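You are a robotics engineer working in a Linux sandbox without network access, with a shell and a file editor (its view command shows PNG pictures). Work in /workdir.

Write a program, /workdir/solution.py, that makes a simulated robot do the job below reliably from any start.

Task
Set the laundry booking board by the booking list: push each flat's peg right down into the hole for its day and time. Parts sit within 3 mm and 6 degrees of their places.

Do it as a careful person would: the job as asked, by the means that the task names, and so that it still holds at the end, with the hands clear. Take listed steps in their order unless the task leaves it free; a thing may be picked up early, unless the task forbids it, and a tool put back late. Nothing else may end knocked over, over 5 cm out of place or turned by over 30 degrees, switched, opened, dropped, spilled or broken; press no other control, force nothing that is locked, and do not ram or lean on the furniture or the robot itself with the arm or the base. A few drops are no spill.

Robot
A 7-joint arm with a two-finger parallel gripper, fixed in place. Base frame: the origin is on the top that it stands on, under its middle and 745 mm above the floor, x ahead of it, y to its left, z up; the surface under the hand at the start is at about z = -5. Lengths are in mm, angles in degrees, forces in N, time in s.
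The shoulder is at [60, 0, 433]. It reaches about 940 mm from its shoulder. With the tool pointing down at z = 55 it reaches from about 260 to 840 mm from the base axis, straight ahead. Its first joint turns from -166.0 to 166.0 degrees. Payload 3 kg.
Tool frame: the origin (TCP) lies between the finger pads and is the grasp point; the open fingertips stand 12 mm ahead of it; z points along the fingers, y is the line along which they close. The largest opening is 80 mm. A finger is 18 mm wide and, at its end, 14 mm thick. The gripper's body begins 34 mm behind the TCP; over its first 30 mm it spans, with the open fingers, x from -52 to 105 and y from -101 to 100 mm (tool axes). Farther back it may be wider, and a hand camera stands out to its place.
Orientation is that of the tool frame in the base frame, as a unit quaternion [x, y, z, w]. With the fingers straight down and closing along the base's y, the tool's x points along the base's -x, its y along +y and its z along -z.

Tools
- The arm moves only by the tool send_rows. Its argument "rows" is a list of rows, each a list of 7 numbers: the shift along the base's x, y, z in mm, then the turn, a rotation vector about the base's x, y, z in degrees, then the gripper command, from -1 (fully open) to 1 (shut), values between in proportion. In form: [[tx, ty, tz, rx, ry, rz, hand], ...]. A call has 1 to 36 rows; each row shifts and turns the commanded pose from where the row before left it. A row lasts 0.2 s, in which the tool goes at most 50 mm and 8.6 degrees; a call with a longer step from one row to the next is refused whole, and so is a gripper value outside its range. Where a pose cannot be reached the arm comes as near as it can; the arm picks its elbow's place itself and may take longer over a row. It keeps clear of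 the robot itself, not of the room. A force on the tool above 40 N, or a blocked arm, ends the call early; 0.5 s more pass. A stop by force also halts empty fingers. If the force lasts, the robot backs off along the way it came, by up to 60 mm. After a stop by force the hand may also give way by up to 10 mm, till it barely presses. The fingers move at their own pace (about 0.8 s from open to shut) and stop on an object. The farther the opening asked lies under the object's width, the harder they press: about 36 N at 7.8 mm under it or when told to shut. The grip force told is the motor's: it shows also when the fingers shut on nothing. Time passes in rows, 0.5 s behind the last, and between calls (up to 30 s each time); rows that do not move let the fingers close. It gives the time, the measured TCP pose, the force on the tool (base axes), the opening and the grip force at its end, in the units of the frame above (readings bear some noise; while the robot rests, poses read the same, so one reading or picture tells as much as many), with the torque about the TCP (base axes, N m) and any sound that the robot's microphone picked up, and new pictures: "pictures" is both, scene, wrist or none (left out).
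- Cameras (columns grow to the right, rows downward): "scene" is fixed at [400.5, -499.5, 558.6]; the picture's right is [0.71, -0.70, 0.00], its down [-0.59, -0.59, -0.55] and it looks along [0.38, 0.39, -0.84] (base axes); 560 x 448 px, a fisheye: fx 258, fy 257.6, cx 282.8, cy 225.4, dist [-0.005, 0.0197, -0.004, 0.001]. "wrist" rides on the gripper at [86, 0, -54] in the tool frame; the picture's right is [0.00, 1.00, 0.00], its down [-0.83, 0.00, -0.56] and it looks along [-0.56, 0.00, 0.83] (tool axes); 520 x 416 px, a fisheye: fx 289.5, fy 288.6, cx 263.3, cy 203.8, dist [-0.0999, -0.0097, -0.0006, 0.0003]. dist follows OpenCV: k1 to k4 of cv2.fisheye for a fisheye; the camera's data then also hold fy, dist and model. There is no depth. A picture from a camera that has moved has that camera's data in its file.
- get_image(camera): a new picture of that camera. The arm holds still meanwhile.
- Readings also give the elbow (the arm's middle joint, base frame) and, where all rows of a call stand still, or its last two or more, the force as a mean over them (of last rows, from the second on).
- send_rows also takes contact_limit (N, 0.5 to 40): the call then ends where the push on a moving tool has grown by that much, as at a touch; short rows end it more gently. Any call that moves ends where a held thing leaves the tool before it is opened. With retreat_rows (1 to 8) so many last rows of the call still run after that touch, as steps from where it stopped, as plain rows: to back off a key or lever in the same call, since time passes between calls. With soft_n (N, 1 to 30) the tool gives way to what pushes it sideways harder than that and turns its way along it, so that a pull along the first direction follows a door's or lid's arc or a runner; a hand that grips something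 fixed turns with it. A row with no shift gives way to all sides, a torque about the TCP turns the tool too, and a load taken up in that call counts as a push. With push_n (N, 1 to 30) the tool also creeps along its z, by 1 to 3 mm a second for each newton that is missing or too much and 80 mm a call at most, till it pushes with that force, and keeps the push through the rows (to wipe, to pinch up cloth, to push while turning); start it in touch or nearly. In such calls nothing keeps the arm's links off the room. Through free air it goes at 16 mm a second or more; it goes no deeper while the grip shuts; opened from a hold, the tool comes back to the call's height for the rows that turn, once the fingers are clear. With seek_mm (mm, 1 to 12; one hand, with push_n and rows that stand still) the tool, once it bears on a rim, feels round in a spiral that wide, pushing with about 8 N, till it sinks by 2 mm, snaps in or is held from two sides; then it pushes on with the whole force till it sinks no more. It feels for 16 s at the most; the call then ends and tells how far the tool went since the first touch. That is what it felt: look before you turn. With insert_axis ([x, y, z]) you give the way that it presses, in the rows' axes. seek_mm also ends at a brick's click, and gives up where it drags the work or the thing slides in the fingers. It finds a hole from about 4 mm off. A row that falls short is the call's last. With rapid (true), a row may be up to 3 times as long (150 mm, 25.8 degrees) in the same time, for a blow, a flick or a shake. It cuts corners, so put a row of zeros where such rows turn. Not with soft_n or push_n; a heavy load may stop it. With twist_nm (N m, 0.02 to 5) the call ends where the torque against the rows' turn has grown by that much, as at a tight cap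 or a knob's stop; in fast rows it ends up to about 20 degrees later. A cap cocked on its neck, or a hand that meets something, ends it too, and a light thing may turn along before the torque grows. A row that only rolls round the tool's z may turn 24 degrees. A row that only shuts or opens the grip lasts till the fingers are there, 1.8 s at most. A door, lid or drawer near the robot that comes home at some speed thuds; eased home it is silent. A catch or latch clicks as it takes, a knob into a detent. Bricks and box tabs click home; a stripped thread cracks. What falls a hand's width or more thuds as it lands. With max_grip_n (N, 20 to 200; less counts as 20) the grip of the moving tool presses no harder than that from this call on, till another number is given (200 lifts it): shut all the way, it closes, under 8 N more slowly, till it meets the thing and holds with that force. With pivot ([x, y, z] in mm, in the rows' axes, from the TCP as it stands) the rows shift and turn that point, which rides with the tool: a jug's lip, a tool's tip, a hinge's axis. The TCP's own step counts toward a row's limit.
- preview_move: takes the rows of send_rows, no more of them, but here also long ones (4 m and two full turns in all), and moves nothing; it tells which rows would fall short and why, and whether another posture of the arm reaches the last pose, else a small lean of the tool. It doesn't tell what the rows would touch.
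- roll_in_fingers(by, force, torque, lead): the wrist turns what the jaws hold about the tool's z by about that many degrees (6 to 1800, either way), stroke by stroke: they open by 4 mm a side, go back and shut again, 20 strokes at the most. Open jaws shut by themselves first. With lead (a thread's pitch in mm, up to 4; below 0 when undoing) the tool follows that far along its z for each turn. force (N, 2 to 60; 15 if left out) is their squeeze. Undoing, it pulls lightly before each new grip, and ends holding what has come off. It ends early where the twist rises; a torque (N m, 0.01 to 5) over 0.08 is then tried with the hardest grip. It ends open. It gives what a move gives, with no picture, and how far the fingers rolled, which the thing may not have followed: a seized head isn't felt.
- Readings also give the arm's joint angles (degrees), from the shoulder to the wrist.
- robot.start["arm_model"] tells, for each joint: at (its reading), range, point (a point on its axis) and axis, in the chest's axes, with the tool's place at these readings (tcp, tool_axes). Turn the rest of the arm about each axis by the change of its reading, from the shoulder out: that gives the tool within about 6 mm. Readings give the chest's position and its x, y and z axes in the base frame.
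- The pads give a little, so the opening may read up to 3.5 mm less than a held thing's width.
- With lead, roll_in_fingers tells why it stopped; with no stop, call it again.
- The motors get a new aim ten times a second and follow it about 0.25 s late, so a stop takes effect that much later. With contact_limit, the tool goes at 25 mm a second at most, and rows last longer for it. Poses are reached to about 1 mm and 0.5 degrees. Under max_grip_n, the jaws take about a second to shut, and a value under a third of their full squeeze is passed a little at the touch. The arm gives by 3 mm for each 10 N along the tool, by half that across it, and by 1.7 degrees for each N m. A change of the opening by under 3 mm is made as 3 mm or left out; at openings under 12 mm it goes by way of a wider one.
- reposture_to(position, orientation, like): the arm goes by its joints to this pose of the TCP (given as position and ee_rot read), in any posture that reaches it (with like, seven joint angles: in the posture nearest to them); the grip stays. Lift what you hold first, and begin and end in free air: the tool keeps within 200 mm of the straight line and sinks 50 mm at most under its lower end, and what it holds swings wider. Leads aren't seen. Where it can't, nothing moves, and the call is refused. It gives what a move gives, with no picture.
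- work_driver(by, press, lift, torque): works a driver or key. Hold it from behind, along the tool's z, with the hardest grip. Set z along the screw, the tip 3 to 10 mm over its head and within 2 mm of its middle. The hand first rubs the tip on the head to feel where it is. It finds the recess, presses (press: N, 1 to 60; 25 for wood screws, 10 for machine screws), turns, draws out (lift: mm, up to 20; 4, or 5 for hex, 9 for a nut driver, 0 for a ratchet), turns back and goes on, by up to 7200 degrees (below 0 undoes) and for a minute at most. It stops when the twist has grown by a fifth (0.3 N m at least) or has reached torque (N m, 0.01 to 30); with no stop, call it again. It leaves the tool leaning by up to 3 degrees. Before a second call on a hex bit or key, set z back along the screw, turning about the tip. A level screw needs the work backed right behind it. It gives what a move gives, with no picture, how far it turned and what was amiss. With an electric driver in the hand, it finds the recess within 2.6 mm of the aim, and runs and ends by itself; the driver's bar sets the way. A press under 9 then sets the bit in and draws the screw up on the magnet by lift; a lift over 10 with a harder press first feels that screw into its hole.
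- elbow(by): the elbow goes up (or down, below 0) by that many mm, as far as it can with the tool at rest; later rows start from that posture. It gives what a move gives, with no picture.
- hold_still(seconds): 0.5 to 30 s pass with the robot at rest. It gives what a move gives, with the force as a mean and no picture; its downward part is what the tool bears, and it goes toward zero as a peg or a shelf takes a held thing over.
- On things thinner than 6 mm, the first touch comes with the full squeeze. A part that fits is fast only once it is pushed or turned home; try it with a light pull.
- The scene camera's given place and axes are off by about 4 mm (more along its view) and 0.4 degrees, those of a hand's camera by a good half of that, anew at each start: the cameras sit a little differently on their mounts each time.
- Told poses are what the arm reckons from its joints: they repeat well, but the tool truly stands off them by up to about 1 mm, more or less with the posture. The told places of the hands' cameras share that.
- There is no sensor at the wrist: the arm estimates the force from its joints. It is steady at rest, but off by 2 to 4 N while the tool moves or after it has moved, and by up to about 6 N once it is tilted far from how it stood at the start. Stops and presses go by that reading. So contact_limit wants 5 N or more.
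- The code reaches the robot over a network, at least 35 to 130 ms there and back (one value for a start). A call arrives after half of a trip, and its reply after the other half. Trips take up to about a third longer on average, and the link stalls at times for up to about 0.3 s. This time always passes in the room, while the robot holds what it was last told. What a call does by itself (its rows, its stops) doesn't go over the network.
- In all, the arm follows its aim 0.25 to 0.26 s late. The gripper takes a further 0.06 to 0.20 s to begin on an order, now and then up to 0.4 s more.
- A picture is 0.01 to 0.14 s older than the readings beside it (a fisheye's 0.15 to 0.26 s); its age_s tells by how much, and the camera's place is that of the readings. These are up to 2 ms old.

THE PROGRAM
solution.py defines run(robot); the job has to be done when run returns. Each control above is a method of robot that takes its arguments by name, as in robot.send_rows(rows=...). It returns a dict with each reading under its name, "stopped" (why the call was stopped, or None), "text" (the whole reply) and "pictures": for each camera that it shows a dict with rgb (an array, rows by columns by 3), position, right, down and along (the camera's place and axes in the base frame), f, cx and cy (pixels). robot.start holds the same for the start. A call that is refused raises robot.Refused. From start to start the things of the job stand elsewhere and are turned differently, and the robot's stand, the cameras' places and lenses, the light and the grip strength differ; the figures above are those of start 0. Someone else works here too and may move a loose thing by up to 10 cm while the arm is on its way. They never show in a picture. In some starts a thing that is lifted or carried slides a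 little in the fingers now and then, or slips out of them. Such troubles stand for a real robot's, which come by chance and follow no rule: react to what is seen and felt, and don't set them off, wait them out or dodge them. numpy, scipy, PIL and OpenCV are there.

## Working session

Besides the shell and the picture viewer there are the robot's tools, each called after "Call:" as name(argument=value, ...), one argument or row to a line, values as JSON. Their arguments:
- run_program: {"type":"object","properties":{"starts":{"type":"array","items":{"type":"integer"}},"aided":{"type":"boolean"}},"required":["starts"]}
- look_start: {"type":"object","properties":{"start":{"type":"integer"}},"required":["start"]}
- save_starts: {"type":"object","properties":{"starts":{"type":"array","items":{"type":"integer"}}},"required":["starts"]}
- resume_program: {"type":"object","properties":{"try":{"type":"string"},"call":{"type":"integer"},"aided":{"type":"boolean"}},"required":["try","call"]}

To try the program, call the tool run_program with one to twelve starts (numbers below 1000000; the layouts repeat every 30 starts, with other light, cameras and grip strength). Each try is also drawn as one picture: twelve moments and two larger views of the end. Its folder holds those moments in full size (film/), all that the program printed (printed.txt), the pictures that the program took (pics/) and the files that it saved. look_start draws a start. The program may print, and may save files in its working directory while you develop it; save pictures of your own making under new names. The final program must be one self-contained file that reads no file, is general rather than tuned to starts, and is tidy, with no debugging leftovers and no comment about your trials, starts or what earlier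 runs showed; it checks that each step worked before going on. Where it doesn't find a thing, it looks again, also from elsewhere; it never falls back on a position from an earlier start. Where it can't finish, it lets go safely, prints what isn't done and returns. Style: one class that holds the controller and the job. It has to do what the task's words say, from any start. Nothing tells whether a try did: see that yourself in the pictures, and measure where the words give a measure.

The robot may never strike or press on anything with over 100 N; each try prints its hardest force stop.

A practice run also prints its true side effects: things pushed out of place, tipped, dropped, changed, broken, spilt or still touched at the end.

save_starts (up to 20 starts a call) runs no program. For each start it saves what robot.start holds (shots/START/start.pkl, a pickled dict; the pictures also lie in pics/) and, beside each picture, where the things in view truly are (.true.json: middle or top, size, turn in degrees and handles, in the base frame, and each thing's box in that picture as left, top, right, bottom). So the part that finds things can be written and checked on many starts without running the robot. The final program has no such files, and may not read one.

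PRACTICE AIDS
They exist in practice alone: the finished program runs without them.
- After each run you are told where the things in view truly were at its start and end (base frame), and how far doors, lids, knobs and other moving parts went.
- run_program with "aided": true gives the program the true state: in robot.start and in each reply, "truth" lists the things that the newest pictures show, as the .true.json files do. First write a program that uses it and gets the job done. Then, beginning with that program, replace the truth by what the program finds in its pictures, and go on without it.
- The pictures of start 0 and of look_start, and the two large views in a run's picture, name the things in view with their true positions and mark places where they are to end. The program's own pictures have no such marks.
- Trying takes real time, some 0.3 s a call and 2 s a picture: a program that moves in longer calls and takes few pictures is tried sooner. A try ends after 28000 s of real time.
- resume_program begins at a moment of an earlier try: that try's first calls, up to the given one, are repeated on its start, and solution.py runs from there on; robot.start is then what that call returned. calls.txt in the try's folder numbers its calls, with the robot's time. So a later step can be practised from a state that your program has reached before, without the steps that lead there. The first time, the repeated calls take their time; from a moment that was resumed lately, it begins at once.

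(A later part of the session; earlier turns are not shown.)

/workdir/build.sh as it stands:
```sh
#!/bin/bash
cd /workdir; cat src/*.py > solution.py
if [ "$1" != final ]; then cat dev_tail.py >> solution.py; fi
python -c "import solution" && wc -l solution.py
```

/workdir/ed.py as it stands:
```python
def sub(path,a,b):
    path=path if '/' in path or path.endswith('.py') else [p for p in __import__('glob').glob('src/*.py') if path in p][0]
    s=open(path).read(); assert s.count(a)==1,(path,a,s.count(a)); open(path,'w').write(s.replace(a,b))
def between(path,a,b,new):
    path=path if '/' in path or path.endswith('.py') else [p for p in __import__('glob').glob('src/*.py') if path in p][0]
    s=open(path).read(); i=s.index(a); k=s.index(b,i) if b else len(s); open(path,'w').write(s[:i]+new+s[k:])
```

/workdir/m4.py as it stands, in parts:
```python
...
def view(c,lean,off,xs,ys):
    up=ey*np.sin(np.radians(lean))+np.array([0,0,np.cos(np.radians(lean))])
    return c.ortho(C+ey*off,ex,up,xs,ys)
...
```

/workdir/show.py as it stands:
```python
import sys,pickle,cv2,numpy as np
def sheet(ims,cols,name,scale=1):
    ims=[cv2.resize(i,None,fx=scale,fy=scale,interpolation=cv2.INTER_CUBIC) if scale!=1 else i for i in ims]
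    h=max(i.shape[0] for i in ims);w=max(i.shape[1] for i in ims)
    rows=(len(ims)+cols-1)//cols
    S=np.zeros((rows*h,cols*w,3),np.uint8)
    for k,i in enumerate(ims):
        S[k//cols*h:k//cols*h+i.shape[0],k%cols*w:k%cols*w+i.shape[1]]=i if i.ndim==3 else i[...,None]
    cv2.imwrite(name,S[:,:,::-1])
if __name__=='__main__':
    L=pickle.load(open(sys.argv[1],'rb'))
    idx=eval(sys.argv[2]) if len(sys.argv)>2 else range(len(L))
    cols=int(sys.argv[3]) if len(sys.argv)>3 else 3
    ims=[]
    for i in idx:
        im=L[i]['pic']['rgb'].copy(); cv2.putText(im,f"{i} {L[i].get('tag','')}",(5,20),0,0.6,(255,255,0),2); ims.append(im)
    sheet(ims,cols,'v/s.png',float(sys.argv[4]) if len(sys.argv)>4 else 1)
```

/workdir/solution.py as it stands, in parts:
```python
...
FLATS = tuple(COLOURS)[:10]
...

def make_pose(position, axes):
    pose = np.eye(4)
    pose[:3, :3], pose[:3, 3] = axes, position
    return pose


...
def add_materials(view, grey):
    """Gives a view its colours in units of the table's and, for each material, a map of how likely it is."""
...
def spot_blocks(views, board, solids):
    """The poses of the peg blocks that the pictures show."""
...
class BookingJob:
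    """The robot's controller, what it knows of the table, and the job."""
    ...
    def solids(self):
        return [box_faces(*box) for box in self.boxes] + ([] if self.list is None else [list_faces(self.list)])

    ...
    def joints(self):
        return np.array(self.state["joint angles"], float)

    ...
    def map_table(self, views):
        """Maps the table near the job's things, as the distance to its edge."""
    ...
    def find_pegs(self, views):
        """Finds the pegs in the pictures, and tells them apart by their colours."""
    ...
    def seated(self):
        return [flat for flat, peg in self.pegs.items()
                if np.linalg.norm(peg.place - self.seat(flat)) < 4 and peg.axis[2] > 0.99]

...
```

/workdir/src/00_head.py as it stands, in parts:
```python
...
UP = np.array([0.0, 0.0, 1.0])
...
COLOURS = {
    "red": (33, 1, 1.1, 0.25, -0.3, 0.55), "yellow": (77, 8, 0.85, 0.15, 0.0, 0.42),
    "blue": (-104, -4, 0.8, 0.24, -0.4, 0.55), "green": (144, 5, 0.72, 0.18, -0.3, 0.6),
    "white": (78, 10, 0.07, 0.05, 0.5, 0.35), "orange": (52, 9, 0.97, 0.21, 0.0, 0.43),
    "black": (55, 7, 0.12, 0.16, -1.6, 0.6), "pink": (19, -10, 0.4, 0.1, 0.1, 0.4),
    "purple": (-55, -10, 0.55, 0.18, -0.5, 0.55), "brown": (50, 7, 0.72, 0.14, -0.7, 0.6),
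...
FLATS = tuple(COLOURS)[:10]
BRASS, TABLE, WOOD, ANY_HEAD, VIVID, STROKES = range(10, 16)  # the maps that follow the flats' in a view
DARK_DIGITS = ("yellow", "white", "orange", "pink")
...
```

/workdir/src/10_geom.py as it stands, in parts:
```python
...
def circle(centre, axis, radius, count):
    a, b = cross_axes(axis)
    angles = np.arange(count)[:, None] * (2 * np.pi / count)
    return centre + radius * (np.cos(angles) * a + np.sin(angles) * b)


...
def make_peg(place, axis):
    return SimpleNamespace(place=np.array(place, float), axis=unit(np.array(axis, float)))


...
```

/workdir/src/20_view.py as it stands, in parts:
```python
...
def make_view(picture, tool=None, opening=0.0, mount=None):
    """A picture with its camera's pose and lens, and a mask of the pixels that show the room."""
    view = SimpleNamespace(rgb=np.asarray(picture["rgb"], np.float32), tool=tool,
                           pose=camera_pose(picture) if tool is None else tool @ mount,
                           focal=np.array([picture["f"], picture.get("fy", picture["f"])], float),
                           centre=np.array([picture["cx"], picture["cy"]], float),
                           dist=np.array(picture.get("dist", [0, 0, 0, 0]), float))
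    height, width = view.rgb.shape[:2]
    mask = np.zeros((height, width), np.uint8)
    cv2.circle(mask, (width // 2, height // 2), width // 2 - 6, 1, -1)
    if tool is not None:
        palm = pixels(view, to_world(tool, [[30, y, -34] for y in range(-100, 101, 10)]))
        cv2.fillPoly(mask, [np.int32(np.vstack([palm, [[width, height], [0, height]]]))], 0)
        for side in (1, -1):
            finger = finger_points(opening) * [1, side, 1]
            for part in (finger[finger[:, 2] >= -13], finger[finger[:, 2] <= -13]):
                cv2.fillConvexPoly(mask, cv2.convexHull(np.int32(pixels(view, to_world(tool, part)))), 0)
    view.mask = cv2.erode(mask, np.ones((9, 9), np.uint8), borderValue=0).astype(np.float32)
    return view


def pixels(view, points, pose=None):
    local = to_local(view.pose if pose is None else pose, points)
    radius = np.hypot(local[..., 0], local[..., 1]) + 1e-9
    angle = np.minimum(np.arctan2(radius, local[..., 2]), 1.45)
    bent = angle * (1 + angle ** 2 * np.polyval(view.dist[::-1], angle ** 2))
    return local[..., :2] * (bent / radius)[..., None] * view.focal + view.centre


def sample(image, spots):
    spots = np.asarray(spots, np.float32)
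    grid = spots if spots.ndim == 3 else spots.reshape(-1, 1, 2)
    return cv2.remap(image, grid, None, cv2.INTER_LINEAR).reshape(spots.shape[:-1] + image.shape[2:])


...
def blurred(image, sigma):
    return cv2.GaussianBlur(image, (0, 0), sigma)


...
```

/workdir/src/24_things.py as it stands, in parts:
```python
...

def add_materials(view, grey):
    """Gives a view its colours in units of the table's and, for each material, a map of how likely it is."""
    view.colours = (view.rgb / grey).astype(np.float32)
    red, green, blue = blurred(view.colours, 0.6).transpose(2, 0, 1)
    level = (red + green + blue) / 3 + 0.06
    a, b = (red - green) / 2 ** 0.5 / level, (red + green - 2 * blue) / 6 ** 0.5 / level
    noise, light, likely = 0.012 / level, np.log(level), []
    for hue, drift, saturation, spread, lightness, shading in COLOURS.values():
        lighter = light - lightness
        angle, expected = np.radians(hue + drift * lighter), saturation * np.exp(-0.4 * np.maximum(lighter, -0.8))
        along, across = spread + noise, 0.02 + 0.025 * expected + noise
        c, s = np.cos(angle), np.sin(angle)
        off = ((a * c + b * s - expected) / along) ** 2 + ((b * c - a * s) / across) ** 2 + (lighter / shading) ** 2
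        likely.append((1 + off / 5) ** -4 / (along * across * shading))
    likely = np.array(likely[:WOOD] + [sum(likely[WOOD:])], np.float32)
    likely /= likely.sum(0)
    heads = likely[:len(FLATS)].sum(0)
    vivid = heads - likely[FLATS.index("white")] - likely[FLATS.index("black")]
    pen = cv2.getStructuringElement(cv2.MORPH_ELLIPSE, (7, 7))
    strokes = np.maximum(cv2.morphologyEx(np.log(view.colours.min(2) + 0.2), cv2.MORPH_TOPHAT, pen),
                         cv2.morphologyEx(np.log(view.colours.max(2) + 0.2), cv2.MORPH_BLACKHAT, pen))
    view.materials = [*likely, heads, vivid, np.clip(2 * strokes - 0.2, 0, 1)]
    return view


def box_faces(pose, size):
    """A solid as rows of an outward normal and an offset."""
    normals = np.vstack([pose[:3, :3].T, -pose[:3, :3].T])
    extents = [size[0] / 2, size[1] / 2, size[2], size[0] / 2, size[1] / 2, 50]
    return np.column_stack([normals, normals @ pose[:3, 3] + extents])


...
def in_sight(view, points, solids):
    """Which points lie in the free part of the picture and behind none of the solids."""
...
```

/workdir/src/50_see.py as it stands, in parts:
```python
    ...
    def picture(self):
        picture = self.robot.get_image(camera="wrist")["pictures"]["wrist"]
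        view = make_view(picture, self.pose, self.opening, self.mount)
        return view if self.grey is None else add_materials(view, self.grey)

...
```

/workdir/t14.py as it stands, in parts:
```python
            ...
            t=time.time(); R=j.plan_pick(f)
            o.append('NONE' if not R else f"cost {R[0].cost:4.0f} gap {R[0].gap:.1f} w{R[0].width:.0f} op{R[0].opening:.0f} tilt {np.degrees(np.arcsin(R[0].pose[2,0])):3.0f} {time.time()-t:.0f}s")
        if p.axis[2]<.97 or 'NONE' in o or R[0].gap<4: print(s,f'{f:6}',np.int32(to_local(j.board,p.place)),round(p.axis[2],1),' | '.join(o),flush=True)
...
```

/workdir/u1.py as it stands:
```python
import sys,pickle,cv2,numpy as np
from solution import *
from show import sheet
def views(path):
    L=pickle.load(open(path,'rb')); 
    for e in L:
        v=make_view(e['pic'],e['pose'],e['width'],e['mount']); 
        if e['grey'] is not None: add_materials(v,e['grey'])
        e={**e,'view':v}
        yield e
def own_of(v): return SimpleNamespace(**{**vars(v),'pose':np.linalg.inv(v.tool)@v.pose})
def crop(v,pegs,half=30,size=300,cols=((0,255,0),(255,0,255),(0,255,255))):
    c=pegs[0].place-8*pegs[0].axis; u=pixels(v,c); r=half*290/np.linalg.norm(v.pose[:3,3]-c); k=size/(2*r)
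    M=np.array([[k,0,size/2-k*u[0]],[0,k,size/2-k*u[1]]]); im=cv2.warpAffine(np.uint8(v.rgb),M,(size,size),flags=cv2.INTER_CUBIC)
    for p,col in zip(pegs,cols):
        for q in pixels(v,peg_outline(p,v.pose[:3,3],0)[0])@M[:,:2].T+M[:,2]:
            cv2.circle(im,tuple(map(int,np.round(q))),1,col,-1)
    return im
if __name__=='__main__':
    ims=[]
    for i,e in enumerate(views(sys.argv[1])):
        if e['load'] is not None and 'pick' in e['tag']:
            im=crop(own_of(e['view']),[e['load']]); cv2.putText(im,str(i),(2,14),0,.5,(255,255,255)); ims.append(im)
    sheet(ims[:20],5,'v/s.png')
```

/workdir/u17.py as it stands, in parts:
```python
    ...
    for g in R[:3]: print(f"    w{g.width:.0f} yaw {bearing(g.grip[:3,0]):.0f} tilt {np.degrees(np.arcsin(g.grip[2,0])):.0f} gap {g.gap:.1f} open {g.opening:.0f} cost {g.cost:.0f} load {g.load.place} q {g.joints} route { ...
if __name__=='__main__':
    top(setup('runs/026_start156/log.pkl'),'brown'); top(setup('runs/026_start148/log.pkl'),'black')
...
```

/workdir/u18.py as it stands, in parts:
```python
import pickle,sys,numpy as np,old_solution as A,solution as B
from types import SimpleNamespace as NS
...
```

```bash
cd /workdir && grep -n -E "survey|missing|bring_home|white" runs/029_start440/log.txt | cut -c1-150 | head -230
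```

```text
5:78s p14 survey -> None 
13:      white peg[306.4 146.1   5.1][   0    0 -100] q0.78 e41 l325 board[347.9 185.7  10. ]
16:      missing [] blocks [array([-295.5,  -33.5,    0. ])] cpu31
21:120s p15 bring_home:purple -> False  cpu1
22:147s p23 survey -> None 
30:      white peg[305.5 145.3   5.1][   0    0 -100] q0.75 e45 l258 board[347.2 186.6  10. ]
33:      missing [] blocks [array([-295.3,  -33.9,    0. ])] cpu21
42:191s p27 bring_home:brown -> True  cpu2
47:203s p28 bring_home:orange -> False  cpu1
48:227s p36 survey -> None 
56:      white peg[306.8 146.1   5.1][   0    0 -100] q0.79 e47 l476 board[348.  185.3  10. ]
59:      missing [] blocks [array([-295.1,  -33.8,    0. ])] cpu36
68:280s p40 bring_home:green -> True  cpu2
77:307s p44 bring_home:black -> True  cpu2
86:335s p48 bring_home:red -> True  cpu2
96:362s p53 bring_home:yellow -> False  cpu3
97:392s p61 survey -> None 
105:      white peg[305.7 146.4   5.1][   0    0 -100] q0.78 e43 l332 board[348.2 186.5  10. ]
108:      missing [] blocks [array([-295.4,  -33.8,    0. ])] cpu23
113:428s p63 bring_home:blue -> False  cpu1
115:467s p72 survey -> None 
122:      white peg[306.1 146.2   5.1][   0    0 -100] q0.82 e55 l529 board[348.1 186.   10. ]
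126:      missing [] blocks [array([-295.3,  -33.9,    0. ])] cpu22
127:  499s p73 confirm:white -> True peg[306.4 145.9   5.1][   0    0 -100] q0.85 e59 l132 cpu0
129:  503s p74 confirm:white -> True peg[306.3 146.3   5.1][   0    0 -100] q0.80 e49 l123 cpu0
131: 509s p75 pick:white -> True  cpu1
134:   526s p77 confirm:white -> True peg[374.3 184.3   8.1][-78 -63   0] q0.81 e51 l123 cpu0
135:  537s p78 confirm:white -> True peg[374.4 184.8   8.1][-77 -64   0] q0.93 e79 l150 cpu0
137:  548s p79 confirm:white -> True peg[374.6 184.3   8.1][-75 -66   0] q0.68 e56 l128 cpu0
139: 553s p79 pick:white -> False  cpu1
140:553s p79 bring_home:white -> False  cpu3
141:581s p87 survey -> None 
147:      white peg[373.7 183.9   8.1][-77 -63   0] q0.83 e64 l596 board[388.9 120.4  13. ]
152:      missing [] blocks [array([-295.2,  -33.8,    0. ])] cpu21
165:640s p93 bring_home:pink -> False  cpu3
167:675s p102 survey -> None 
172:      white peg[374.1 184.5   8.1][-78 -63   0] q0.83 e65 l596 board[389.5 120.   13. ]
177:      missing ['pink'] blocks [array([-296.1,  -33.6,    0. ])] cpu23
179:760s p117 survey -> None 
183:      white peg[374.  184.4   8.1][-77 -64   0] q0.85 e67 l597 board[389.4 120.   13. ]
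189:      missing ['pink'] blocks [array([-295.7,  -33.8,    0. ])] cpu31
191:855s p132 survey -> None 
195:      white peg[373.8 184.7   8.1][-77 -63   0] q0.86 e68 l600 board[389.8 120.3  13. ]
201:      missing ['pink'] blocks [array([-295.7,  -33.8,    0. ])] cpu32
207:905s p134 bring_home:orange -> False  cpu1
209:945s p143 survey -> None 
214:      white peg[374.4 183.9   8.1][-78 -63   0] q0.84 e65 l601 board[389.  119.6  13. ]
219:      missing ['pink'] blocks [array([-295.7,  -33.8,    0. ])] cpu22
221:1031s p158 survey -> None 
227:      white peg[374.2 185.4   8.1][-77 -64   0] q0.84 e65 l590 board[390.4 119.9  13. ]
232:      missing [] blocks [array([-295.7,  -33.7,    0. ]), array([310.2,   0.9,   0. ])] cpu26
242:1083s p164 bring_home:purple -> False  cpu2
253:1119s p169 bring_home:pink -> True  cpu2
271:1182s p179 bring_home:yellow -> True  cpu3
297:1278s p194 bring_home:blue -> True  cpu6
298:  1288s p195 confirm:white -> True peg[374.1 184.8   8.1][-77 -64   0] q0.92 e78 l150 cpu0
300:  1300s p196 confirm:white -> True peg[374.4 184.8   8.1][-75 -66   0] q0.69 e57 l128 cpu0
302: 1306s p197 pick:white -> True  cpu1
305:   1314s p199 confirm:white -> True peg[408.6 274.6   8.1][-49 -87   0] q0.76 e66 l128 cpu0
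306:  1322s p200 confirm:white -> True peg[408.6 273.8   8.1][-48 -87   0] q0.89 e73 l150 cpu0
308:  1334s p201 confirm:white -> True peg[408.6 273.9   8.1][-48 -88   0] q0.73 e60 l123 cpu0
310: 1340s p202 pick:white -> True  cpu2
314:1349s p202 bring_home:white -> False  cpu4
316:1386s p211 survey -> None 
323:      white peg[335.  220.9   5.1][   0    0 -100] q0.78 e50 l518 board[424.1 160.7  10. ]
326:      missing ['pink'] blocks [array([-296.4,  -33.9,    0. ])] cpu24
328:1471s p226 survey -> None 
335:      white peg[334.  221.4   5.1][   0    0 -100] q0.79 e50 l513 board[424.5 161.8  10. ]
339:      missing [] blocks [array([-295.5,  -34. ,    0. ])] cpu33
345:1523s p228 bring_home:orange -> False  cpu1
347:1558s p237 survey -> None 
354:      white peg[334.1 221.4   5.1][   0    0 -100] q0.77 e47 l505 board[424.5 161.7  10. ]
357:      missing ['pink'] blocks [array([-296.2,  -33.8,    0. ])] cpu26
359:1650s p252 survey -> None 
366:      white peg[334.6 221.6   5.1][   0    0 -100] q0.77 e48 l515 board[424.7 161.2  10. ]
370:      missing [] blocks [array([-295.2,  -33.9,    0. ])] cpu34
380:1710s p257 bring_home:purple -> True  cpu2
381:  1716s p258 confirm:white -> True peg[334.9 221.7   5.1][   0    0 -100] q0.84 e58 l132 cpu0
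383:  1721s p259 confirm:white -> True peg[334.6 221.6   5.1][   0    0 -100] q0.78 e45 l118 cpu0
385: 1727s p260 pick:white -> True  cpu1
389:   1742s p262 confirm:white -> False None cpu0
390:1742s p262 bring_home:white -> False  cpu2
392:1780s p271 survey -> None 
400:      white peg[446.4 165.4   5.1][   0    0 -100] q0.76 e45 l501 board[373.9  46.8  10. ]
402:      missing ['pink'] blocks [array([-296. ,  -33.2,    0. ])] cpu25
404:1871s p286 survey -> None 
412:      white peg[446.6 166.1   5.1][   0    0 -100] q0.82 e53 l501 board[374.6  46.7  10. ]
415:      missing [] blocks [array([-295.7,  -33.9,    0. ]), array([347. , -82.4,   0. ])] cpu35
418:1912s p287 bring_home:orange -> False  cpu0
419:1934s p295 survey -> None 
427:      white peg[446.8 165.7   5.1][   0    0 -100] q0.77 e47 l511 board[374.2  46.5  10. ]
429:      missing ['pink'] blocks [array([-295.7,  -34.4,    0. ])] cpu27
431:2021s p310 survey -> None 
439:      white peg[446.6 165.6   5.1][   0    0 -100] q0.81 e53 l511 board[374.1  46.7  10. ]
442:      missing [] blocks [array([-296. ,  -33.7,    0. ])] cpu31
443:  2055s p311 confirm:white -> True peg[446.9 165.3   5.1][   0    0 -100] q0.68 e34 l121 cpu0
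445:  2069s p312 confirm:white -> True peg[447.1 165.4   5.1][   0    0 -100] q0.88 e59 l123 cpu0
447: 2073s p312 pick:white -> False  cpu2
448:2073s p312 bring_home:white -> False  cpu2
450:2109s p321 survey -> None 
458:      white peg[446.6 165.7   5.1][   0    0 -100] q0.81 e51 l498 board[374.2  46.7  10. ]
460:      missing ['pink'] blocks [array([-295.3,  -33.7,    0. ])] cpu23
462:2196s p336 survey -> None 
470:      white peg[446.1 166.1   5.1][   0    0 -100] q0.79 e51 l514 board[374.6  47.1  10. ]
472:      missing ['pink'] blocks [array([-295.8,  -33.7,    0. ])] cpu29
474:2287s p351 survey -> None 
482:      white peg[446.3 165.9   5.1][   0    0 -100] q0.83 e49 l457 board[374.4  47.   10. ]
484:      missing ['pink'] blocks [array([-295.2,  -33.8,    0. ])] cpu30
487:2324s p352 bring_home:orange -> False  cpu0
488:2348s p360 survey -> None 
496:      white peg[446.2 165.4   5.1][   0    0 -100] q0.80 e52 l512 board[373.9  47.1  10. ]
498:      missing ['pink'] blocks [array([-295.8,  -33.6,    0. ])] cpu21
500:2437s p375 survey -> None 
508:      white peg[446.5 165.3   5.1][   0    0 -100] q0.79 e50 l512 board[373.8  46.8  10. ]
511:      missing [] blocks [array([-295.6,  -33.7,    0. ]), array([346.8, -82.1,   0. ])] cpu35
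512:  2472s p376 confirm:white -> True peg[446.8 165.8   5.1][   0    0 -100] q0.72 e38 l120 cpu0
514:  2483s p377 confirm:white -> True peg[446.7 165.3   5.1][   0    0 -100] q0.87 e56 l118 cpu0
516: 2490s p378 pick:white -> True  cpu1
519:   2506s p380 confirm:white -> True peg[377.5 244.5   8.1][-94 -35   0] q0.81 e51 l123 cpu0
520:  2515s p381 confirm:white -> True peg[377.2 244.7   8.1][-94 -34   0] q0.95 e82 l150 cpu0
522:  2525s p382 confirm:white -> True peg[377.  244.1   8.1][-94 -34   0] q0.96 e83 l149 cpu0
524: 2532s p383 pick:white -> True  cpu1
527:   2549s p385 confirm:white -> True peg[378.1 245.2  27.1][  0   0 100] q0.80 e59 l147 cpu0
528:  2558s p386 confirm:white -> True peg[376.9 244.8  27.1][  0   0 100] q0.92 e62 l82 cpu0
530:  2564s p387 confirm:white -> True peg[377.1 245.   27.1][  0   0 100] q0.75 e66 l132 cpu0
532: 2571s p388 pick:white -> True  cpu1
536:   2582s p390 confirm:white -> True peg[451.9 -40.8  37.1][  0   0 100] q0.52 e52 l97 cpu0
537:2582s p390 bring_home:white -> True  cpu6
547:2608s p395 bring_home:orange -> True  cpu1
548:2634s p403 survey -> None 
557:      white peg[559.3 -46.   37.1][  0   0 100] q0.22 e15 l383 board[168.1 -76.   42. ]
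558:      missing ['pink'] blocks [array([-294.4,  -33.5,    0. ]), array([347. , -82.5,   0. ])] cpu24
560:2716s p418 survey -> None 
569:      white peg[559.4 -46.1  37.1][  0   0 100] q0.20 e13 l384 board[168. -76.  42.]
570:      missing ['pink'] blocks [array([-296. ,  -33.9,    0. ])] cpu31
572:2820s p433 survey -> None 
582:      missing ['white'] blocks [array([-295.9,  -33.7,    0. ]), array([347. , -82.1,   0. ])] cpu35
```

```bash
cd /workdir && python show.py runs/029_start440/log.pkl "[0,1,6,7,8,9,10,11,13]" 3 && python - <<'E'
import pickle
L=pickle.load(open('runs/029_start440/log.pkl','rb'))
print(L[20]['grey'])
E
```

```text
[170.1123  166.67432 158.42969]
```

View /workdir/v/s.png

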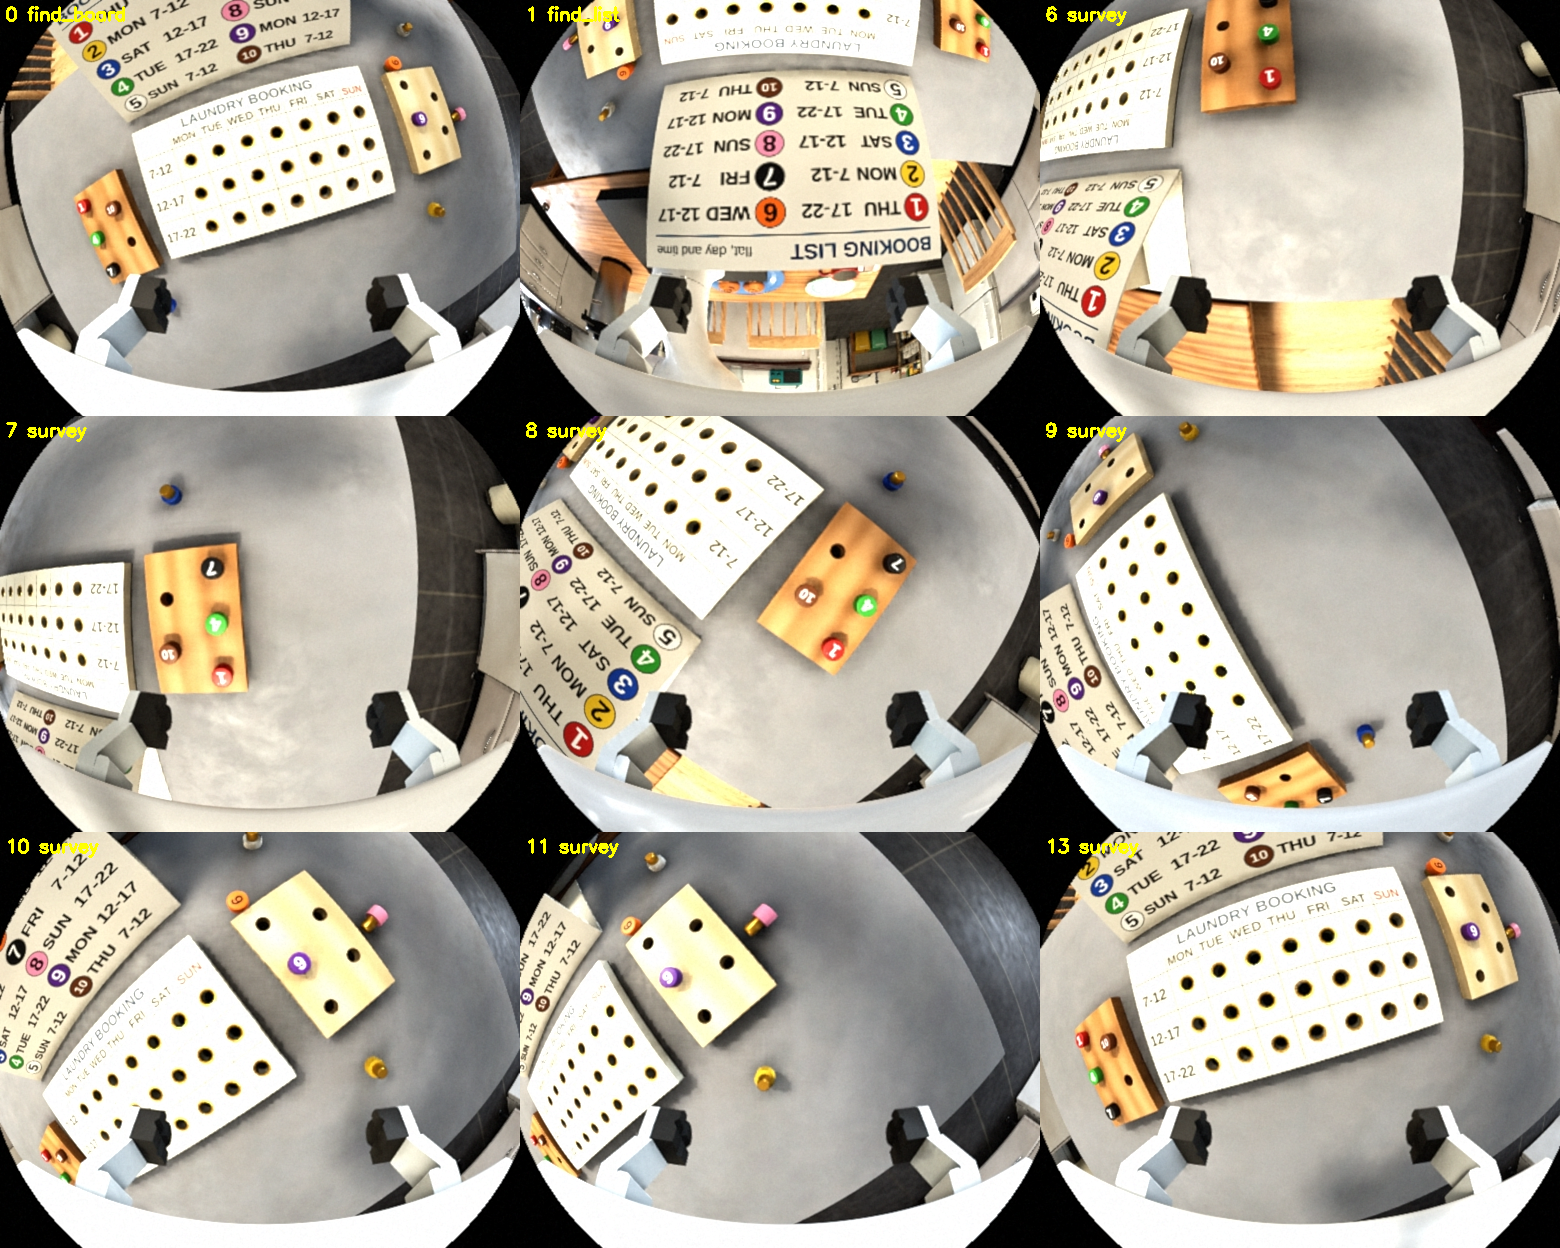

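```bash
cd /workdir && ls shots | tr '\n' ' '; python - <<'E'
import glob,cv2,numpy as np,re
seen={}
for d in sorted(glob.glob('runs/0*_start*')):
    s=int(d.split('start')[1])
    P=sorted(glob.glob(d+'/pics/*_wrist.png'))
    if len(P)<15 or int(d[5:8])<10: continue
    seen[s]=P
out=[]
for s,P in seen.items():
    ims=[cv2.imread(p)[60:280,120:400,::-1] for p in P[6:14]]
    a=np.concatenate([i.reshape(-1,3) for i in ims])
    out.append((np.median(a.mean(1)),s,np.median(a,0),(a.max(1)>=250).mean(),np.percentile(a.mean(1),90)))
for o in sorted(out): print(o[1],o[2],round(o[3],2),round(o[4]))
E
```

```text
0 1 10 11 12 13 14 15 16 17 18 19 2 20 21 22 23 24 25 26 27 28 29 3 4 5 6 7 8 9 33 [94. 84. 71.] 0.0 138
149 [107. 101.  95.] 0.0 179
139 [105. 102.  95.] 0.0 161
16 [102. 101. 102.] 0.0 159
29 [119. 103.  88.] 0.0 145
18 [117. 107.  91.] 0.0 183
10 [116. 107. 100.] 0.0 167
132 [117. 107.  95.] 0.0 183
134 [126. 109.  91.] 0.0 176
91 [120. 110.  93.] 0.0 176
25 [116. 111. 104.] 0.0 176
120 [113. 112. 106.] 0.0 177
70 [124. 115.  95.] 0.0 173
178 [120. 113. 112.] 0.0 181
117 [114. 120. 108.] 0.0 193
76 [125. 118. 107.] 0.0 182
101 [124. 117. 110.] 0.0 193
274 [123. 115. 115.] 0.0 202
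305 [127. 120. 105.] 0.0 181
108 [130. 118. 102.] 0.0 169
40 [130. 119. 106.] 0.0 193
64 [134. 119. 108.] 0.01 190
1 [125. 121. 112.] 0.0 191
144 [132. 122. 109.] 0.0 194
156 [134. 122. 112.] 0.0 187
34 [135. 123. 112.] 0.03 202
129 [131. 123. 118.] 0.0 204
241 [131. 126. 111.] 0.0 198
55 [123. 125. 123.] 0.0 175
373 [136. 126. 112.] 0.03 206
133 [137. 129. 115.] 0.0 208
27 [145. 129. 111.] 0.0 200
127 [139. 129. 119.] 0.0 198
20 [141. 130. 122.] 0.01 197
112 [136. 131. 135.] 0.0 194
407 [143. 133. 117.] 0.01 211
116 [138. 133. 132.] 0.0 199
140 [145. 134. 127.] 0.0 204
538 [141. 134. 129.] 0.03 216
143 [139. 140. 125.] 0.0 193
473 [140. 139. 127.] 0.0 213
63 [135. 140. 137.] 0.02 198
581 [145. 138. 130.] 0.0 208
3 [151. 140. 117.] 0.0 190
546 [157. 136. 115.] 0.0 190
122 [149. 140. 125.] 0.04 216
41 [154. 144. 121.] 0.01 216
81 [148. 141. 138.] 0.0 206
22 [165. 145. 124.] 0.09 216
148 [152. 142. 140.] 0.04 217
135 [148. 149. 135.] 0.01 196
216 [158. 147. 130.] 0.04 204
186 [151. 146. 141.] 0.01 209
26 [154. 146. 141.] 0.0 205
21 [159. 153. 145.] 0.06 228
46 [158. 153. 148.] 0.03 219
85 [169. 153. 129.] 0.05 220
9 [168. 154. 150.] 0.07 220
125 [158. 157. 151.] 0.05 233
340 [180. 167. 138.] 0.07 222
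128 [179. 169. 149.] 0.12 234
208 [171. 166. 168.] 0.14 241
505 [192. 173. 146.] 0.19 242
137 [184. 178. 164.] 0.04 215
440 [201. 192. 174.] 0.26 253
126 [202. 192. 179.] 0.0 215
```

```bash
cd /workdir && cat > u20.py <<'E'
from u1 import *
L=pickle.load(open('runs/029_start440/log.pkl','rb'))
for i in (0,10,11,13):
    e=L[i]; v=make_view(e['pic'],e['pose'],e['width'],L[20]['mount'])
    pts=np.array([[490+x,100+y,25] for x in (-50,0,50) for y in (-5,45)])
    print(i,sample(v.rgb,pixels(v,pts)).round().astype(int).tolist())
ims=[]
for i in (402,401,400,399,398,397,396,395):
    e=L[i]; v=make_view(e['pic'],e['pose'],e['width'],e['mount'])
    p=make_peg([559,-44,37],UP)
    if in_sight(v,p.place[None],[])[0]:
        ims.append(crop(v,[p],half=70,cols=()))
        print(i,sample(v.rgb,pixels(v,circle(p.place+10*UP,UP,10,4))).round().astype(int).tolist())
sheet(ims,4,'v/s.png')
E
python u20.py
```

```text
0 [[253, 228, 162], [230, 198, 137], [223, 189, 169], [235, 206, 143], [248, 221, 159], [226, 196, 137]]
10 [[254, 255, 191], [255, 237, 164], [255, 246, 172], [254, 240, 165], [254, 253, 195], [254, 247, 173]]
11 [[255, 253, 217], [255, 254, 180], [254, 255, 189], [254, 249, 174], [255, 255, 215], [254, 254, 183]]
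13 [[244, 212, 150], [218, 188, 131], [178, 138, 149], [227, 197, 137], [254, 235, 171], [230, 199, 139]]
402 [[254, 247, 253], [255, 239, 252], [255, 230, 252], [255, 221, 245]]
401 [[255, 248, 255], [255, 255, 255], [255, 253, 255], [255, 251, 255]]
400 [[255, 236, 253], [255, 249, 255], [254, 241, 253], [255, 238, 253]]
399 [[255, 231, 252], [255, 240, 255], [255, 235, 252], [255, 227, 245]]
398 [[255, 255, 255], [255, 253, 255], [255, 246, 255], [255, 235, 253]]
```

View /workdir/v/s.png

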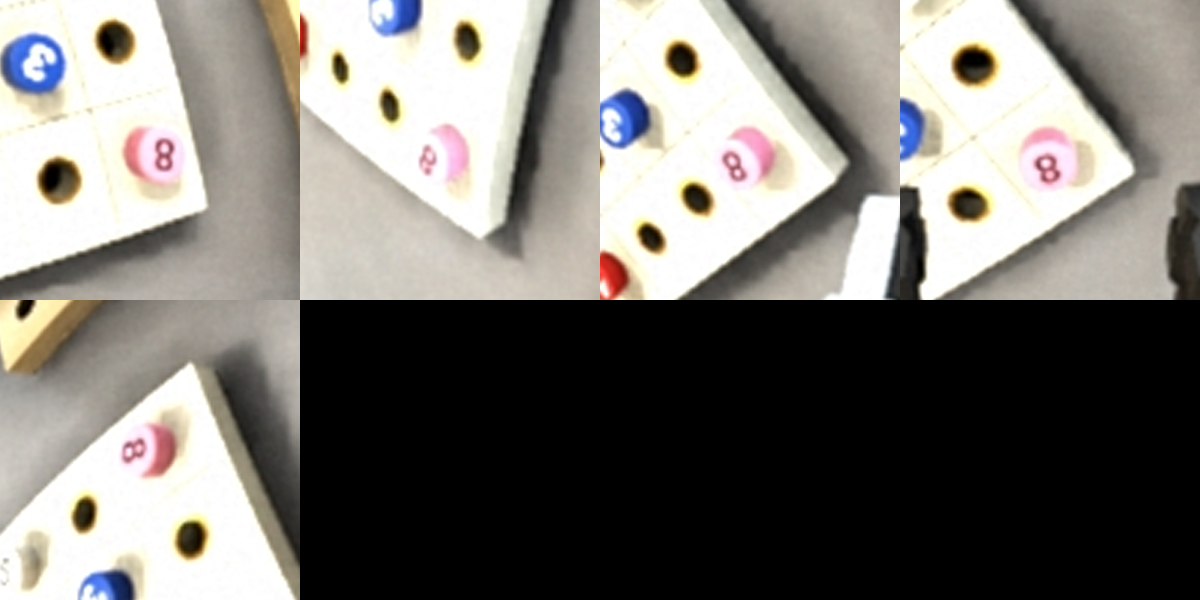

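```bash
cd /workdir && cp -r src src_028 && cat ed.py && cat > u21.py <<'E'
"""Replays surveys of dev logs: python u21.py LOGDIR [k ...]"""
import sys,pickle,time,importlib,numpy as np,os
S=importlib.import_module(os.environ.get('MOD','solution')); globals().update({k:v for k,v in vars(S).items() if not k.startswith('__')})
def surveys(L):
    out=[];cur=[]
    for i,e in enumerate(L):
        if e['tag'].startswith('survey') and (not cur or (len(cur)<8 or e['pegs'].keys()==L[cur[0]]['pegs'].keys() and all(e['pegs'][f].place[0]==L[cur[0]]['pegs'][f].place[0] for f in e['pegs']))): cur.append(i)
        else:
            if cur: out.append(cur)
            cur=[i] if e['tag'].startswith('survey') else []
    return out+([cur] if cur else [])
def replay(L,idx,gain=1.0):
    e=L[idx[-1]]
    st={'position':e['pose'][:3,3],'ee_rot':Rotation.from_matrix(e['pose'][:3,:3]).as_quat(),'joint angles':e['q'],'width':e['width'],'pictures':{'wrist':e['pic']}}
    j=BookingJob(SimpleNamespace(start=st,Refused=Exception))
    for k in ('mount','grey','board','list','blocks'): setattr(j,k,e[k])
    j.pegs=dict(e['pegs']); j.grey=j.grey*gain
    j.table_z=j.board[2,3]; j.unknown=0.; j.holes=dict(zip(FLATS,[11,0,16,5,18,7,12,20,1,9]))
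    def pic(p): return {**p,'rgb':np.uint8(np.clip(p['rgb']*gain,0,255))}
    j.views=[add_materials(make_view(pic(L[i]['pic']),L[i]['pose'],L[i]['width'],j.mount),j.grey) for i in idx]
    j.blocks=spot_blocks(j.views,j.board,j.solids[:1]+j.solids[-1:])
    j.map_table(j.views); j.find_pegs(j.views); return j
def brief(j):
    s=j.seated()
    return f"blocks {[np.round(b[:2,3]).astype(int).tolist() for b in j.blocks]} missing {[f for f in FLATS if f not in j.pegs]}\n   "+' '.join(f"{f}*e{p.evidence:.0f}" if f in s else f"{f}{np.round(p.place).astype(int).tolist()}a{p.axis[2]:.1f}e{p.evidence:.0f}".replace(' ','') for f in FLATS if f in j.pegs for p in [j.pegs[f]])
if __name__=='__main__':
    L=pickle.load(open(sys.argv[1]+'/log.pkl','rb')); A=surveys(L)
    for k in map(int,sys.argv[2:] or [0,-1]):
        t=time.time(); j=replay(L,A[k],float(os.environ.get('GAIN',1))); print(k,A[k][0],len(A[k]),f'{time.time()-t:.0f}s',brief(j))
E
cp solution.py old028.py; MOD=old028 python u21.py runs/029_start440 0 7 -3 -1
```

```text
def sub(path,a,b):
    path=path if '/' in path or path.endswith('.py') else [p for p in __import__('glob').glob('src/*.py') if path in p][0]
    s=open(path).read(); assert s.count(a)==1,(path,a,s.count(a)); open(path,'w').write(s.replace(a,b))
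def between(path,a,b,new):
    path=path if '/' in path or path.endswith('.py') else [p for p in __import__('glob').glob('src/*.py') if path in p][0]
    s=open(path).read(); i=s.index(a); k=s.index(b,i) if b else len(s); open(path,'w').write(s[:i]+new+s[k:])
0 6 8 21s blocks [[495, -507]] missing []
   red[432,-543,35]a1.0e58 yellow[666,69,5]a-1.0e64 blue[667,-470,5]a-1.0e57 green[497,-539,35]a1.0e60 white[306,146,5]a-1.0e41 orange[382,63,27]a1.0e31 black[562,-535,35]a1.0e64 pink[503,205,8]a0.0e68 purple[490,67,27]a1.0e42 brown[460,-477,35]a1.0e51
7 102 15 44s blocks [[495, -507]] missing ['pink']
   red*e81 yellow[602,171,8]a0.0e65 blue[728,-491,5]a-1.0e50 green*e72 white[374,184,8]a0.0e67 orange[382,62,27]a1.0e45 black*e73 purple[490,66,27]a1.0e42 brown*e67
-3 395 8 40s blocks [[495, -506], [574, 132]] missing ['pink']
   red*e69 yellow*e62 blue*e75 green*e64 white[559,-46,37]a1.0e15 orange*e38 black*e72 purple*e67 brown*e67
-1 418 15 34s blocks [[495, -508], [574, 132]] missing ['white']
   red*e83 yellow*e82 blue*e80 green*e82 orange*e54 black*e75 pink*e44 purple*e83 brown*e76
```

```bash
cd /workdir && grep -n "\.rgb\|\.materials\|\.colours\|\.mask" src/*.py | cut -c1-170; sed -n 153,166p runs/029_start440/log.txt | cut -c1-200;  sed -n 221,253p runs/029_start440/log.txt | cut -c1-200
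```

```text
src/20_view.py:15:    height, width = view.rgb.shape[:2]
src/20_view.py:25:    view.mask = cv2.erode(mask, np.ones((9, 9), np.uint8), borderValue=0).astype(np.float32)
src/20_view.py:50:    return sample(view.rgb, spots), sample(view.mask, spots) > 0.99
src/24_things.py:12:    view.colours = (view.rgb / grey).astype(np.float32)
src/24_things.py:13:    red, green, blue = blurred(view.colours, 0.6).transpose(2, 0, 1)
src/24_things.py:29:    strokes = np.maximum(cv2.morphologyEx(np.log(view.colours.min(2) + 0.2), cv2.MORPH_TOPHAT, pen),
src/24_things.py:30:                         cv2.morphologyEx(np.log(view.colours.max(2) + 0.2), cv2.MORPH_BLACKHAT, pen))
src/24_things.py:31:    view.materials = [*likely, heads, vivid, np.clip(2 * strokes - 0.2, 0, 1)]
src/24_things.py:49:    seen = sample(view.mask, pixels(view, points)) > 0.99
src/24_things.py:77:    tone, share = np.sqrt(sample(view.colours, spots) + 0.02), np.zeros(spots.shape[:2])
src/24_things.py:79:        share[materials == material] = sample(view.materials[material], spots[materials == material])
src/24_things.py:149:        total += weight * np.array([sample(view.materials[material], spots) for material in materials])
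src/26_pegs.py:40:    light = np.log(sample(view.colours, pixels(view, points)).mean(1) + 0.15)
src/26_pegs.py:72:        shares = np.array([sample(layer, spots) for layer in view.materials[:len(FLATS)]])
src/50_see.py:210:        own = changed(view, pose=self.mount, mask=np.ones_like(view.mask))
src/50_see.py:222:        view.mask = cv2.erode(cv2.fillConvexPoly(view.mask, hull, 0), np.ones((5, 5), np.uint8))
  605s p88 confirm:pink -> True peg[503.3 205.2   8.1][-15  99   0] q0.87 e70 l150 cpu0
  go 11 {width=26.0 cost=147.1 gap=6.3 opening=40.0 descent=55.0 tilt=-25} hang 65
  614s p89 confirm:pink -> True peg[503.5 204.7   8.1][-15  99   0] q0.74 e64 l132 cpu0
  p90 load [-0.2 -0.   8.9] 65.0 -> [-0.8  0.1  9. ] 65.0 q0.93 w24.8
 620s p90 pick:pink -> True  cpu2
  go 14 {yaw=220.0 lean=0.0 cost=38.4 descent=40.0 tilt=65} 
  p91 load [-0.8  0.1  9. ] 65.0 -> [-0.8  0.3  9.6] 65.0 q0.58 w24.8
    ! 302 send_rows {'contact_limit': 8.0} stopped in row 2: the force on the tool changed by as much a  [438.2 127.7  61.9] [ 1.  -3.5 -2.7] 24.8
   633s p92 confirm:pink -> True peg[431.  121.5  27.1][  0   0 100] q0.50 e29 l85 cpu0
  go 40 {width=26.0 cost=19.5 gap=7.0 opening=40.0 descent=55.0 tilt=0} hang 0
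  640s p93 confirm:pink -> False None cpu0
 640s p93 pick:pink -> False  cpu1
640s p93 bring_home:pink -> False  cpu3
 675s p102 find_list -> view  cpu2
1031s p158 survey -> None 
      green peg[ 548.4 -275.6   37.1][  0   0 100] q0.92 e83 l386 board[-61.8 -75.9  42. ]
      red peg[ 552.8 -183.7   37.1][  0   0 100] q0.88 e79 l382 board[ 30.2 -76.   42. ]
      black peg[ 447.1 -132.6   37.1][  0   0 100] q0.77 e74 l381 board[76.3 32.1 42. ]
      yellow peg[602.3 170.8   8.1][24 97  0] q0.90 e68 l539 board[ 386.7 -108.6   13. ]
      brown peg[ 444.9 -178.4   37.1][  0   0 100] q0.87 e67 l252 board[30.4 32.  42. ]
      white peg[374.2 185.4   8.1][-77 -64   0] q0.84 e65 l590 board[390.4 119.9  13. ]
      blue peg[ 726.9 -491.2    5.1][   0    0 -100] q0.85 e56 l500 board[-268.7 -264.4   10. ]
      orange peg[381.5  63.6  27.1][  0   0 100] q0.70 e46 l435 board[269.2 106.8  32. ]
      pink peg[431.2 122.8  57.1][  0   0 100] q0.58 e39 l503 board[330.6  60.   62. ]
      purple peg[489.1  67.3  35.1][  0   0 100] q0.92 e58 l381 board[277.9  -0.5  40. ]
      missing [] blocks [array([-295.7,  -33.7,    0. ]), array([310.2,   0.9,   0. ])] cpu26
  1059s p159 confirm:purple -> True peg[489.8  67.   35.1][  0   0 100] q0.97 e64 l90 cpu0
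  go 12 {width=26.0 cost=21.8 gap=7.0 opening=40.0 descent=55.0 tilt=0} hang 0
  1062s p160 confirm:purple -> True peg[489.9  66.8  35.1][  0   0 100] q0.92 e47 l97 cpu0
  p161 load [ 0. -0.  9.] 0.0 -> [-0.7  0.1  9. ] 0.0 q0.87 w24.8
 1069s p161 pick:purple -> True  cpu1
  p162 load [-0.7  0.1  9. ] 0.0 -> [-0.5  0.2 14.6] 0.2 q0.89 w24.8
  go 36 {yaw=300.0 lean=0.0 cost=25.3 descent=40.0 tilt=0} 
  p163 load [-0.5  0.2 14.6] 0.2 -> [-0.5  0.3 14.8] 0.2 q0.84 w24.8
   1083s p164 confirm:purple -> True peg[ 309.8 -534.2   27.1][  0   0 100] q0.79 e58 l128 cpu0
1083s p164 bring_home:purple -> False  cpu2
  1090s p165 confirm:pink -> True peg[431.3 122.9  57.1][  0   0 100] q0.77 e50 l82 cpu0
  go 40 {width=26.0 cost=18.8 gap=7.0 opening=40.0 descent=55.0 tilt=0} hang 0
  1096s p166 confirm:pink -> True peg[431.5 122.1  57.1][  0   0 100] q0.58 e44 l132 cpu0
  p167 load [ 0. -0.  5.] 0.0 -> [-1.2  0.2  4.9] 0.0 q0.85 w25.1
 1103s p167 pick:pink -> True  cpu1
  p168 load [-1.2  0.2  4.9] 0.0 -> [-1.2  0.4  4.6] 0.0 q0.82 w25.1
    ! 544 send_rows {'contact_limit': 8.0} stopped in row 12: the force on the tool changed by as much   [561.1 -45.8  61.2] [ 0.8 -0.8 -1. ] 25.1
     ! 545 send_rows {'push_n': 10.0, 'seek_mm': 5} stopped in row 8: it sank and bears again, or is held from t  [559.5 -45.7  41.4] [ 0.3 -0.9  1. ] 25.1
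  1116s p168 push_home -> True depth 22.4 cpu0
   1119s p169 confirm:pink -> True peg[559.3 -45.8  37.1][  0   0 100] q0.47 e47 l97 cpu0
1119s p169 bring_home:pink -> True  cpu2
```

```bash
cd /workdir && cat > e1.py <<'E'
from ed import *
between('24_things','def add_materials','def box_faces','''def chroma(colours):
    """Colours as their two components of saturation, the noise of these, and their log lightness."""
    level = colours.mean(-1) + 0.06
    return colours @ TINTS[0] / level, colours @ TINTS[1] / level, 0.012 / level, np.log(level)


def tint_at(light, colour):
    """The direction of a material's hue and its saturation at a log lightness, and how unusual that lightness is."""
    hue, drift, saturation, _, lightness, shading = colour
    lighter = light - lightness
    angle = np.radians(hue + drift * lighter)
    return np.cos(angle), np.sin(angle), saturation * np.exp(-0.4 * np.maximum(lighter, -0.8)), lighter / shading


def likeness(a, b, noise, light, colour):
    c, s, expected, unusual = tint_at(light, colour)
    along, across = colour[3] + noise, 0.02 + 0.025 * expected + noise
    off = ((a * c + b * s - expected) / along) ** 2 + ((b * c - a * s) / across) ** 2 + unusual ** 2
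    return (1 + off / 5) ** -4 / (along * across * colour[5])


def unburnt(colours, burnt, colour):
    """Colours with their burnt-out channels raised to what a material would have given them."""
    c, s, expected, _ = tint_at(chroma(colours)[3], colour)
    tint = 1 + expected[:, None] * (np.outer(c, TINTS[0]) + np.outer(s, TINTS[1]))
    return np.where(burnt, ((colours + 0.06) / tint).max(1, keepdims=True) * tint - 0.06, colours)


def add_materials(view, grey):
    """Gives a view its colours in units of the table's and, for each material, a map of how likely it is."""
    view.colours = (view.rgb / grey).astype(np.float32)
    colours = blurred(view.colours, 0.6)
    burnt, seen = colours * grey > 247, chroma(colours)
    likely, some = np.array([likeness(*seen, colour) for colour in COLOURS.values()]), burnt.any(2)
    likely[:, some] = [likeness(*chroma(unburnt(colours[some], burnt[some], colour)), colour)
                       for colour in COLOURS.values()]
    likely /= likely.sum(0)
    heads = likely[:len(FLATS)].sum(0)
    vivid = heads - likely[FLATS.index("white")] - likely[FLATS.index("black")]
    pen = cv2.getStructuringElement(cv2.MORPH_ELLIPSE, (7, 7))
    strokes = np.maximum(cv2.morphologyEx(np.log(view.colours.min(2) + 0.2), cv2.MORPH_TOPHAT, pen),
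                         cv2.morphologyEx(np.log(view.colours.max(2) + 0.2), cv2.MORPH_BLACKHAT, pen))
    maps = [*likely[:WOOD], likely[WOOD:].sum(0), heads, vivid, 2 * strokes - 0.2, burnt.all(2)]
    view.materials = [np.uint8(255 * np.clip(layer, 0, 1) + 0.5) for layer in maps]
    return view


def share_of(view, material, spots):
    return sample(view.materials[material], spots) / np.float32(255)


''')
sub('00_head','''BRASS, TABLE, WOOD, ANY_HEAD, VIVID, STROKES = range(10, 16)  # the maps that follow the flats' in a view''',
'''TINTS = np.float32([[1, -1, 0], [1, 1, -2]] / np.sqrt([[2], [6]]))   # the changes of colour toward hues 0 and 90
BRASS, TABLE, WOOD, ANY_HEAD, VIVID, STROKES, BURNT = range(10, 17)  # the maps that follow the flats' in a view''')
sub('24_things','sample(view.materials[material], spots[materials == material])','share_of(view, material, spots[materials == material])')
sub('24_things','[sample(view.materials[material], spots) for material in materials]','[share_of(view, material, spots) for material in materials]')
sub('26_pegs','''        shares = np.array([sample(layer, spots) for layer in view.materials[:len(FLATS)]])
''','''        weight *= 1 - 0.9 * share_of(view, BURNT, spots)
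        shares = np.array([share_of(view, number, spots) for number in range(len(FLATS))])
''')
sub('20_view','rgb=np.asarray(picture["rgb"], np.float32)','rgb=np.asarray(picture["rgb"], np.uint8)')
sub('20_view','return sample(view.rgb, spots), sample','return sample(np.float32(view.rgb), spots), sample')
E
python e1.py && ./build.sh && python u21.py runs/029_start440 0 7 -3 -1
```

```text
1852 solution.py
0 6 8 21s blocks [[495, -507], [490, 99]] missing []
   red[432,-543,35]a1.0e60 yellow[666,69,5]a-1.0e61 blue[667,-470,5]a-1.0e57 green[497,-539,35]a1.0e60 white[306,146,5]a-1.0e41 orange[382,63,27]a1.0e30 black[562,-535,35]a1.0e64 pink[503,205,8]a0.0e70 purple[490,67,35]a1.0e60 brown[460,-477,35]a1.0e51
7 102 15 35s blocks [[495, -507], [489, 99]] missing []
   red*e80 yellow[602,171,8]a0.0e59 blue[728,-491,5]a-1.0e49 green*e71 white[374,184,8]a0.0e68 orange[383,62,27]a1.0e42 black*e73 pink[432,122,57]a1.0e35 purple[490,67,35]a1.0e59 brown*e67
-3 395 8 24s blocks [[495, -506], [574, 132]] missing ['white']
   red*e69 yellow*e56 blue*e76 green*e64 orange*e54 black*e72 pink*e34 purple*e66 brown*e66
-1 418 15 35s blocks [[495, -508], [574, 132]] missing ['white']
   red*e82 yellow*e72 blue*e80 green*e81 orange*e65 black*e75 pink*e45 purple*e83 brown*e76
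```

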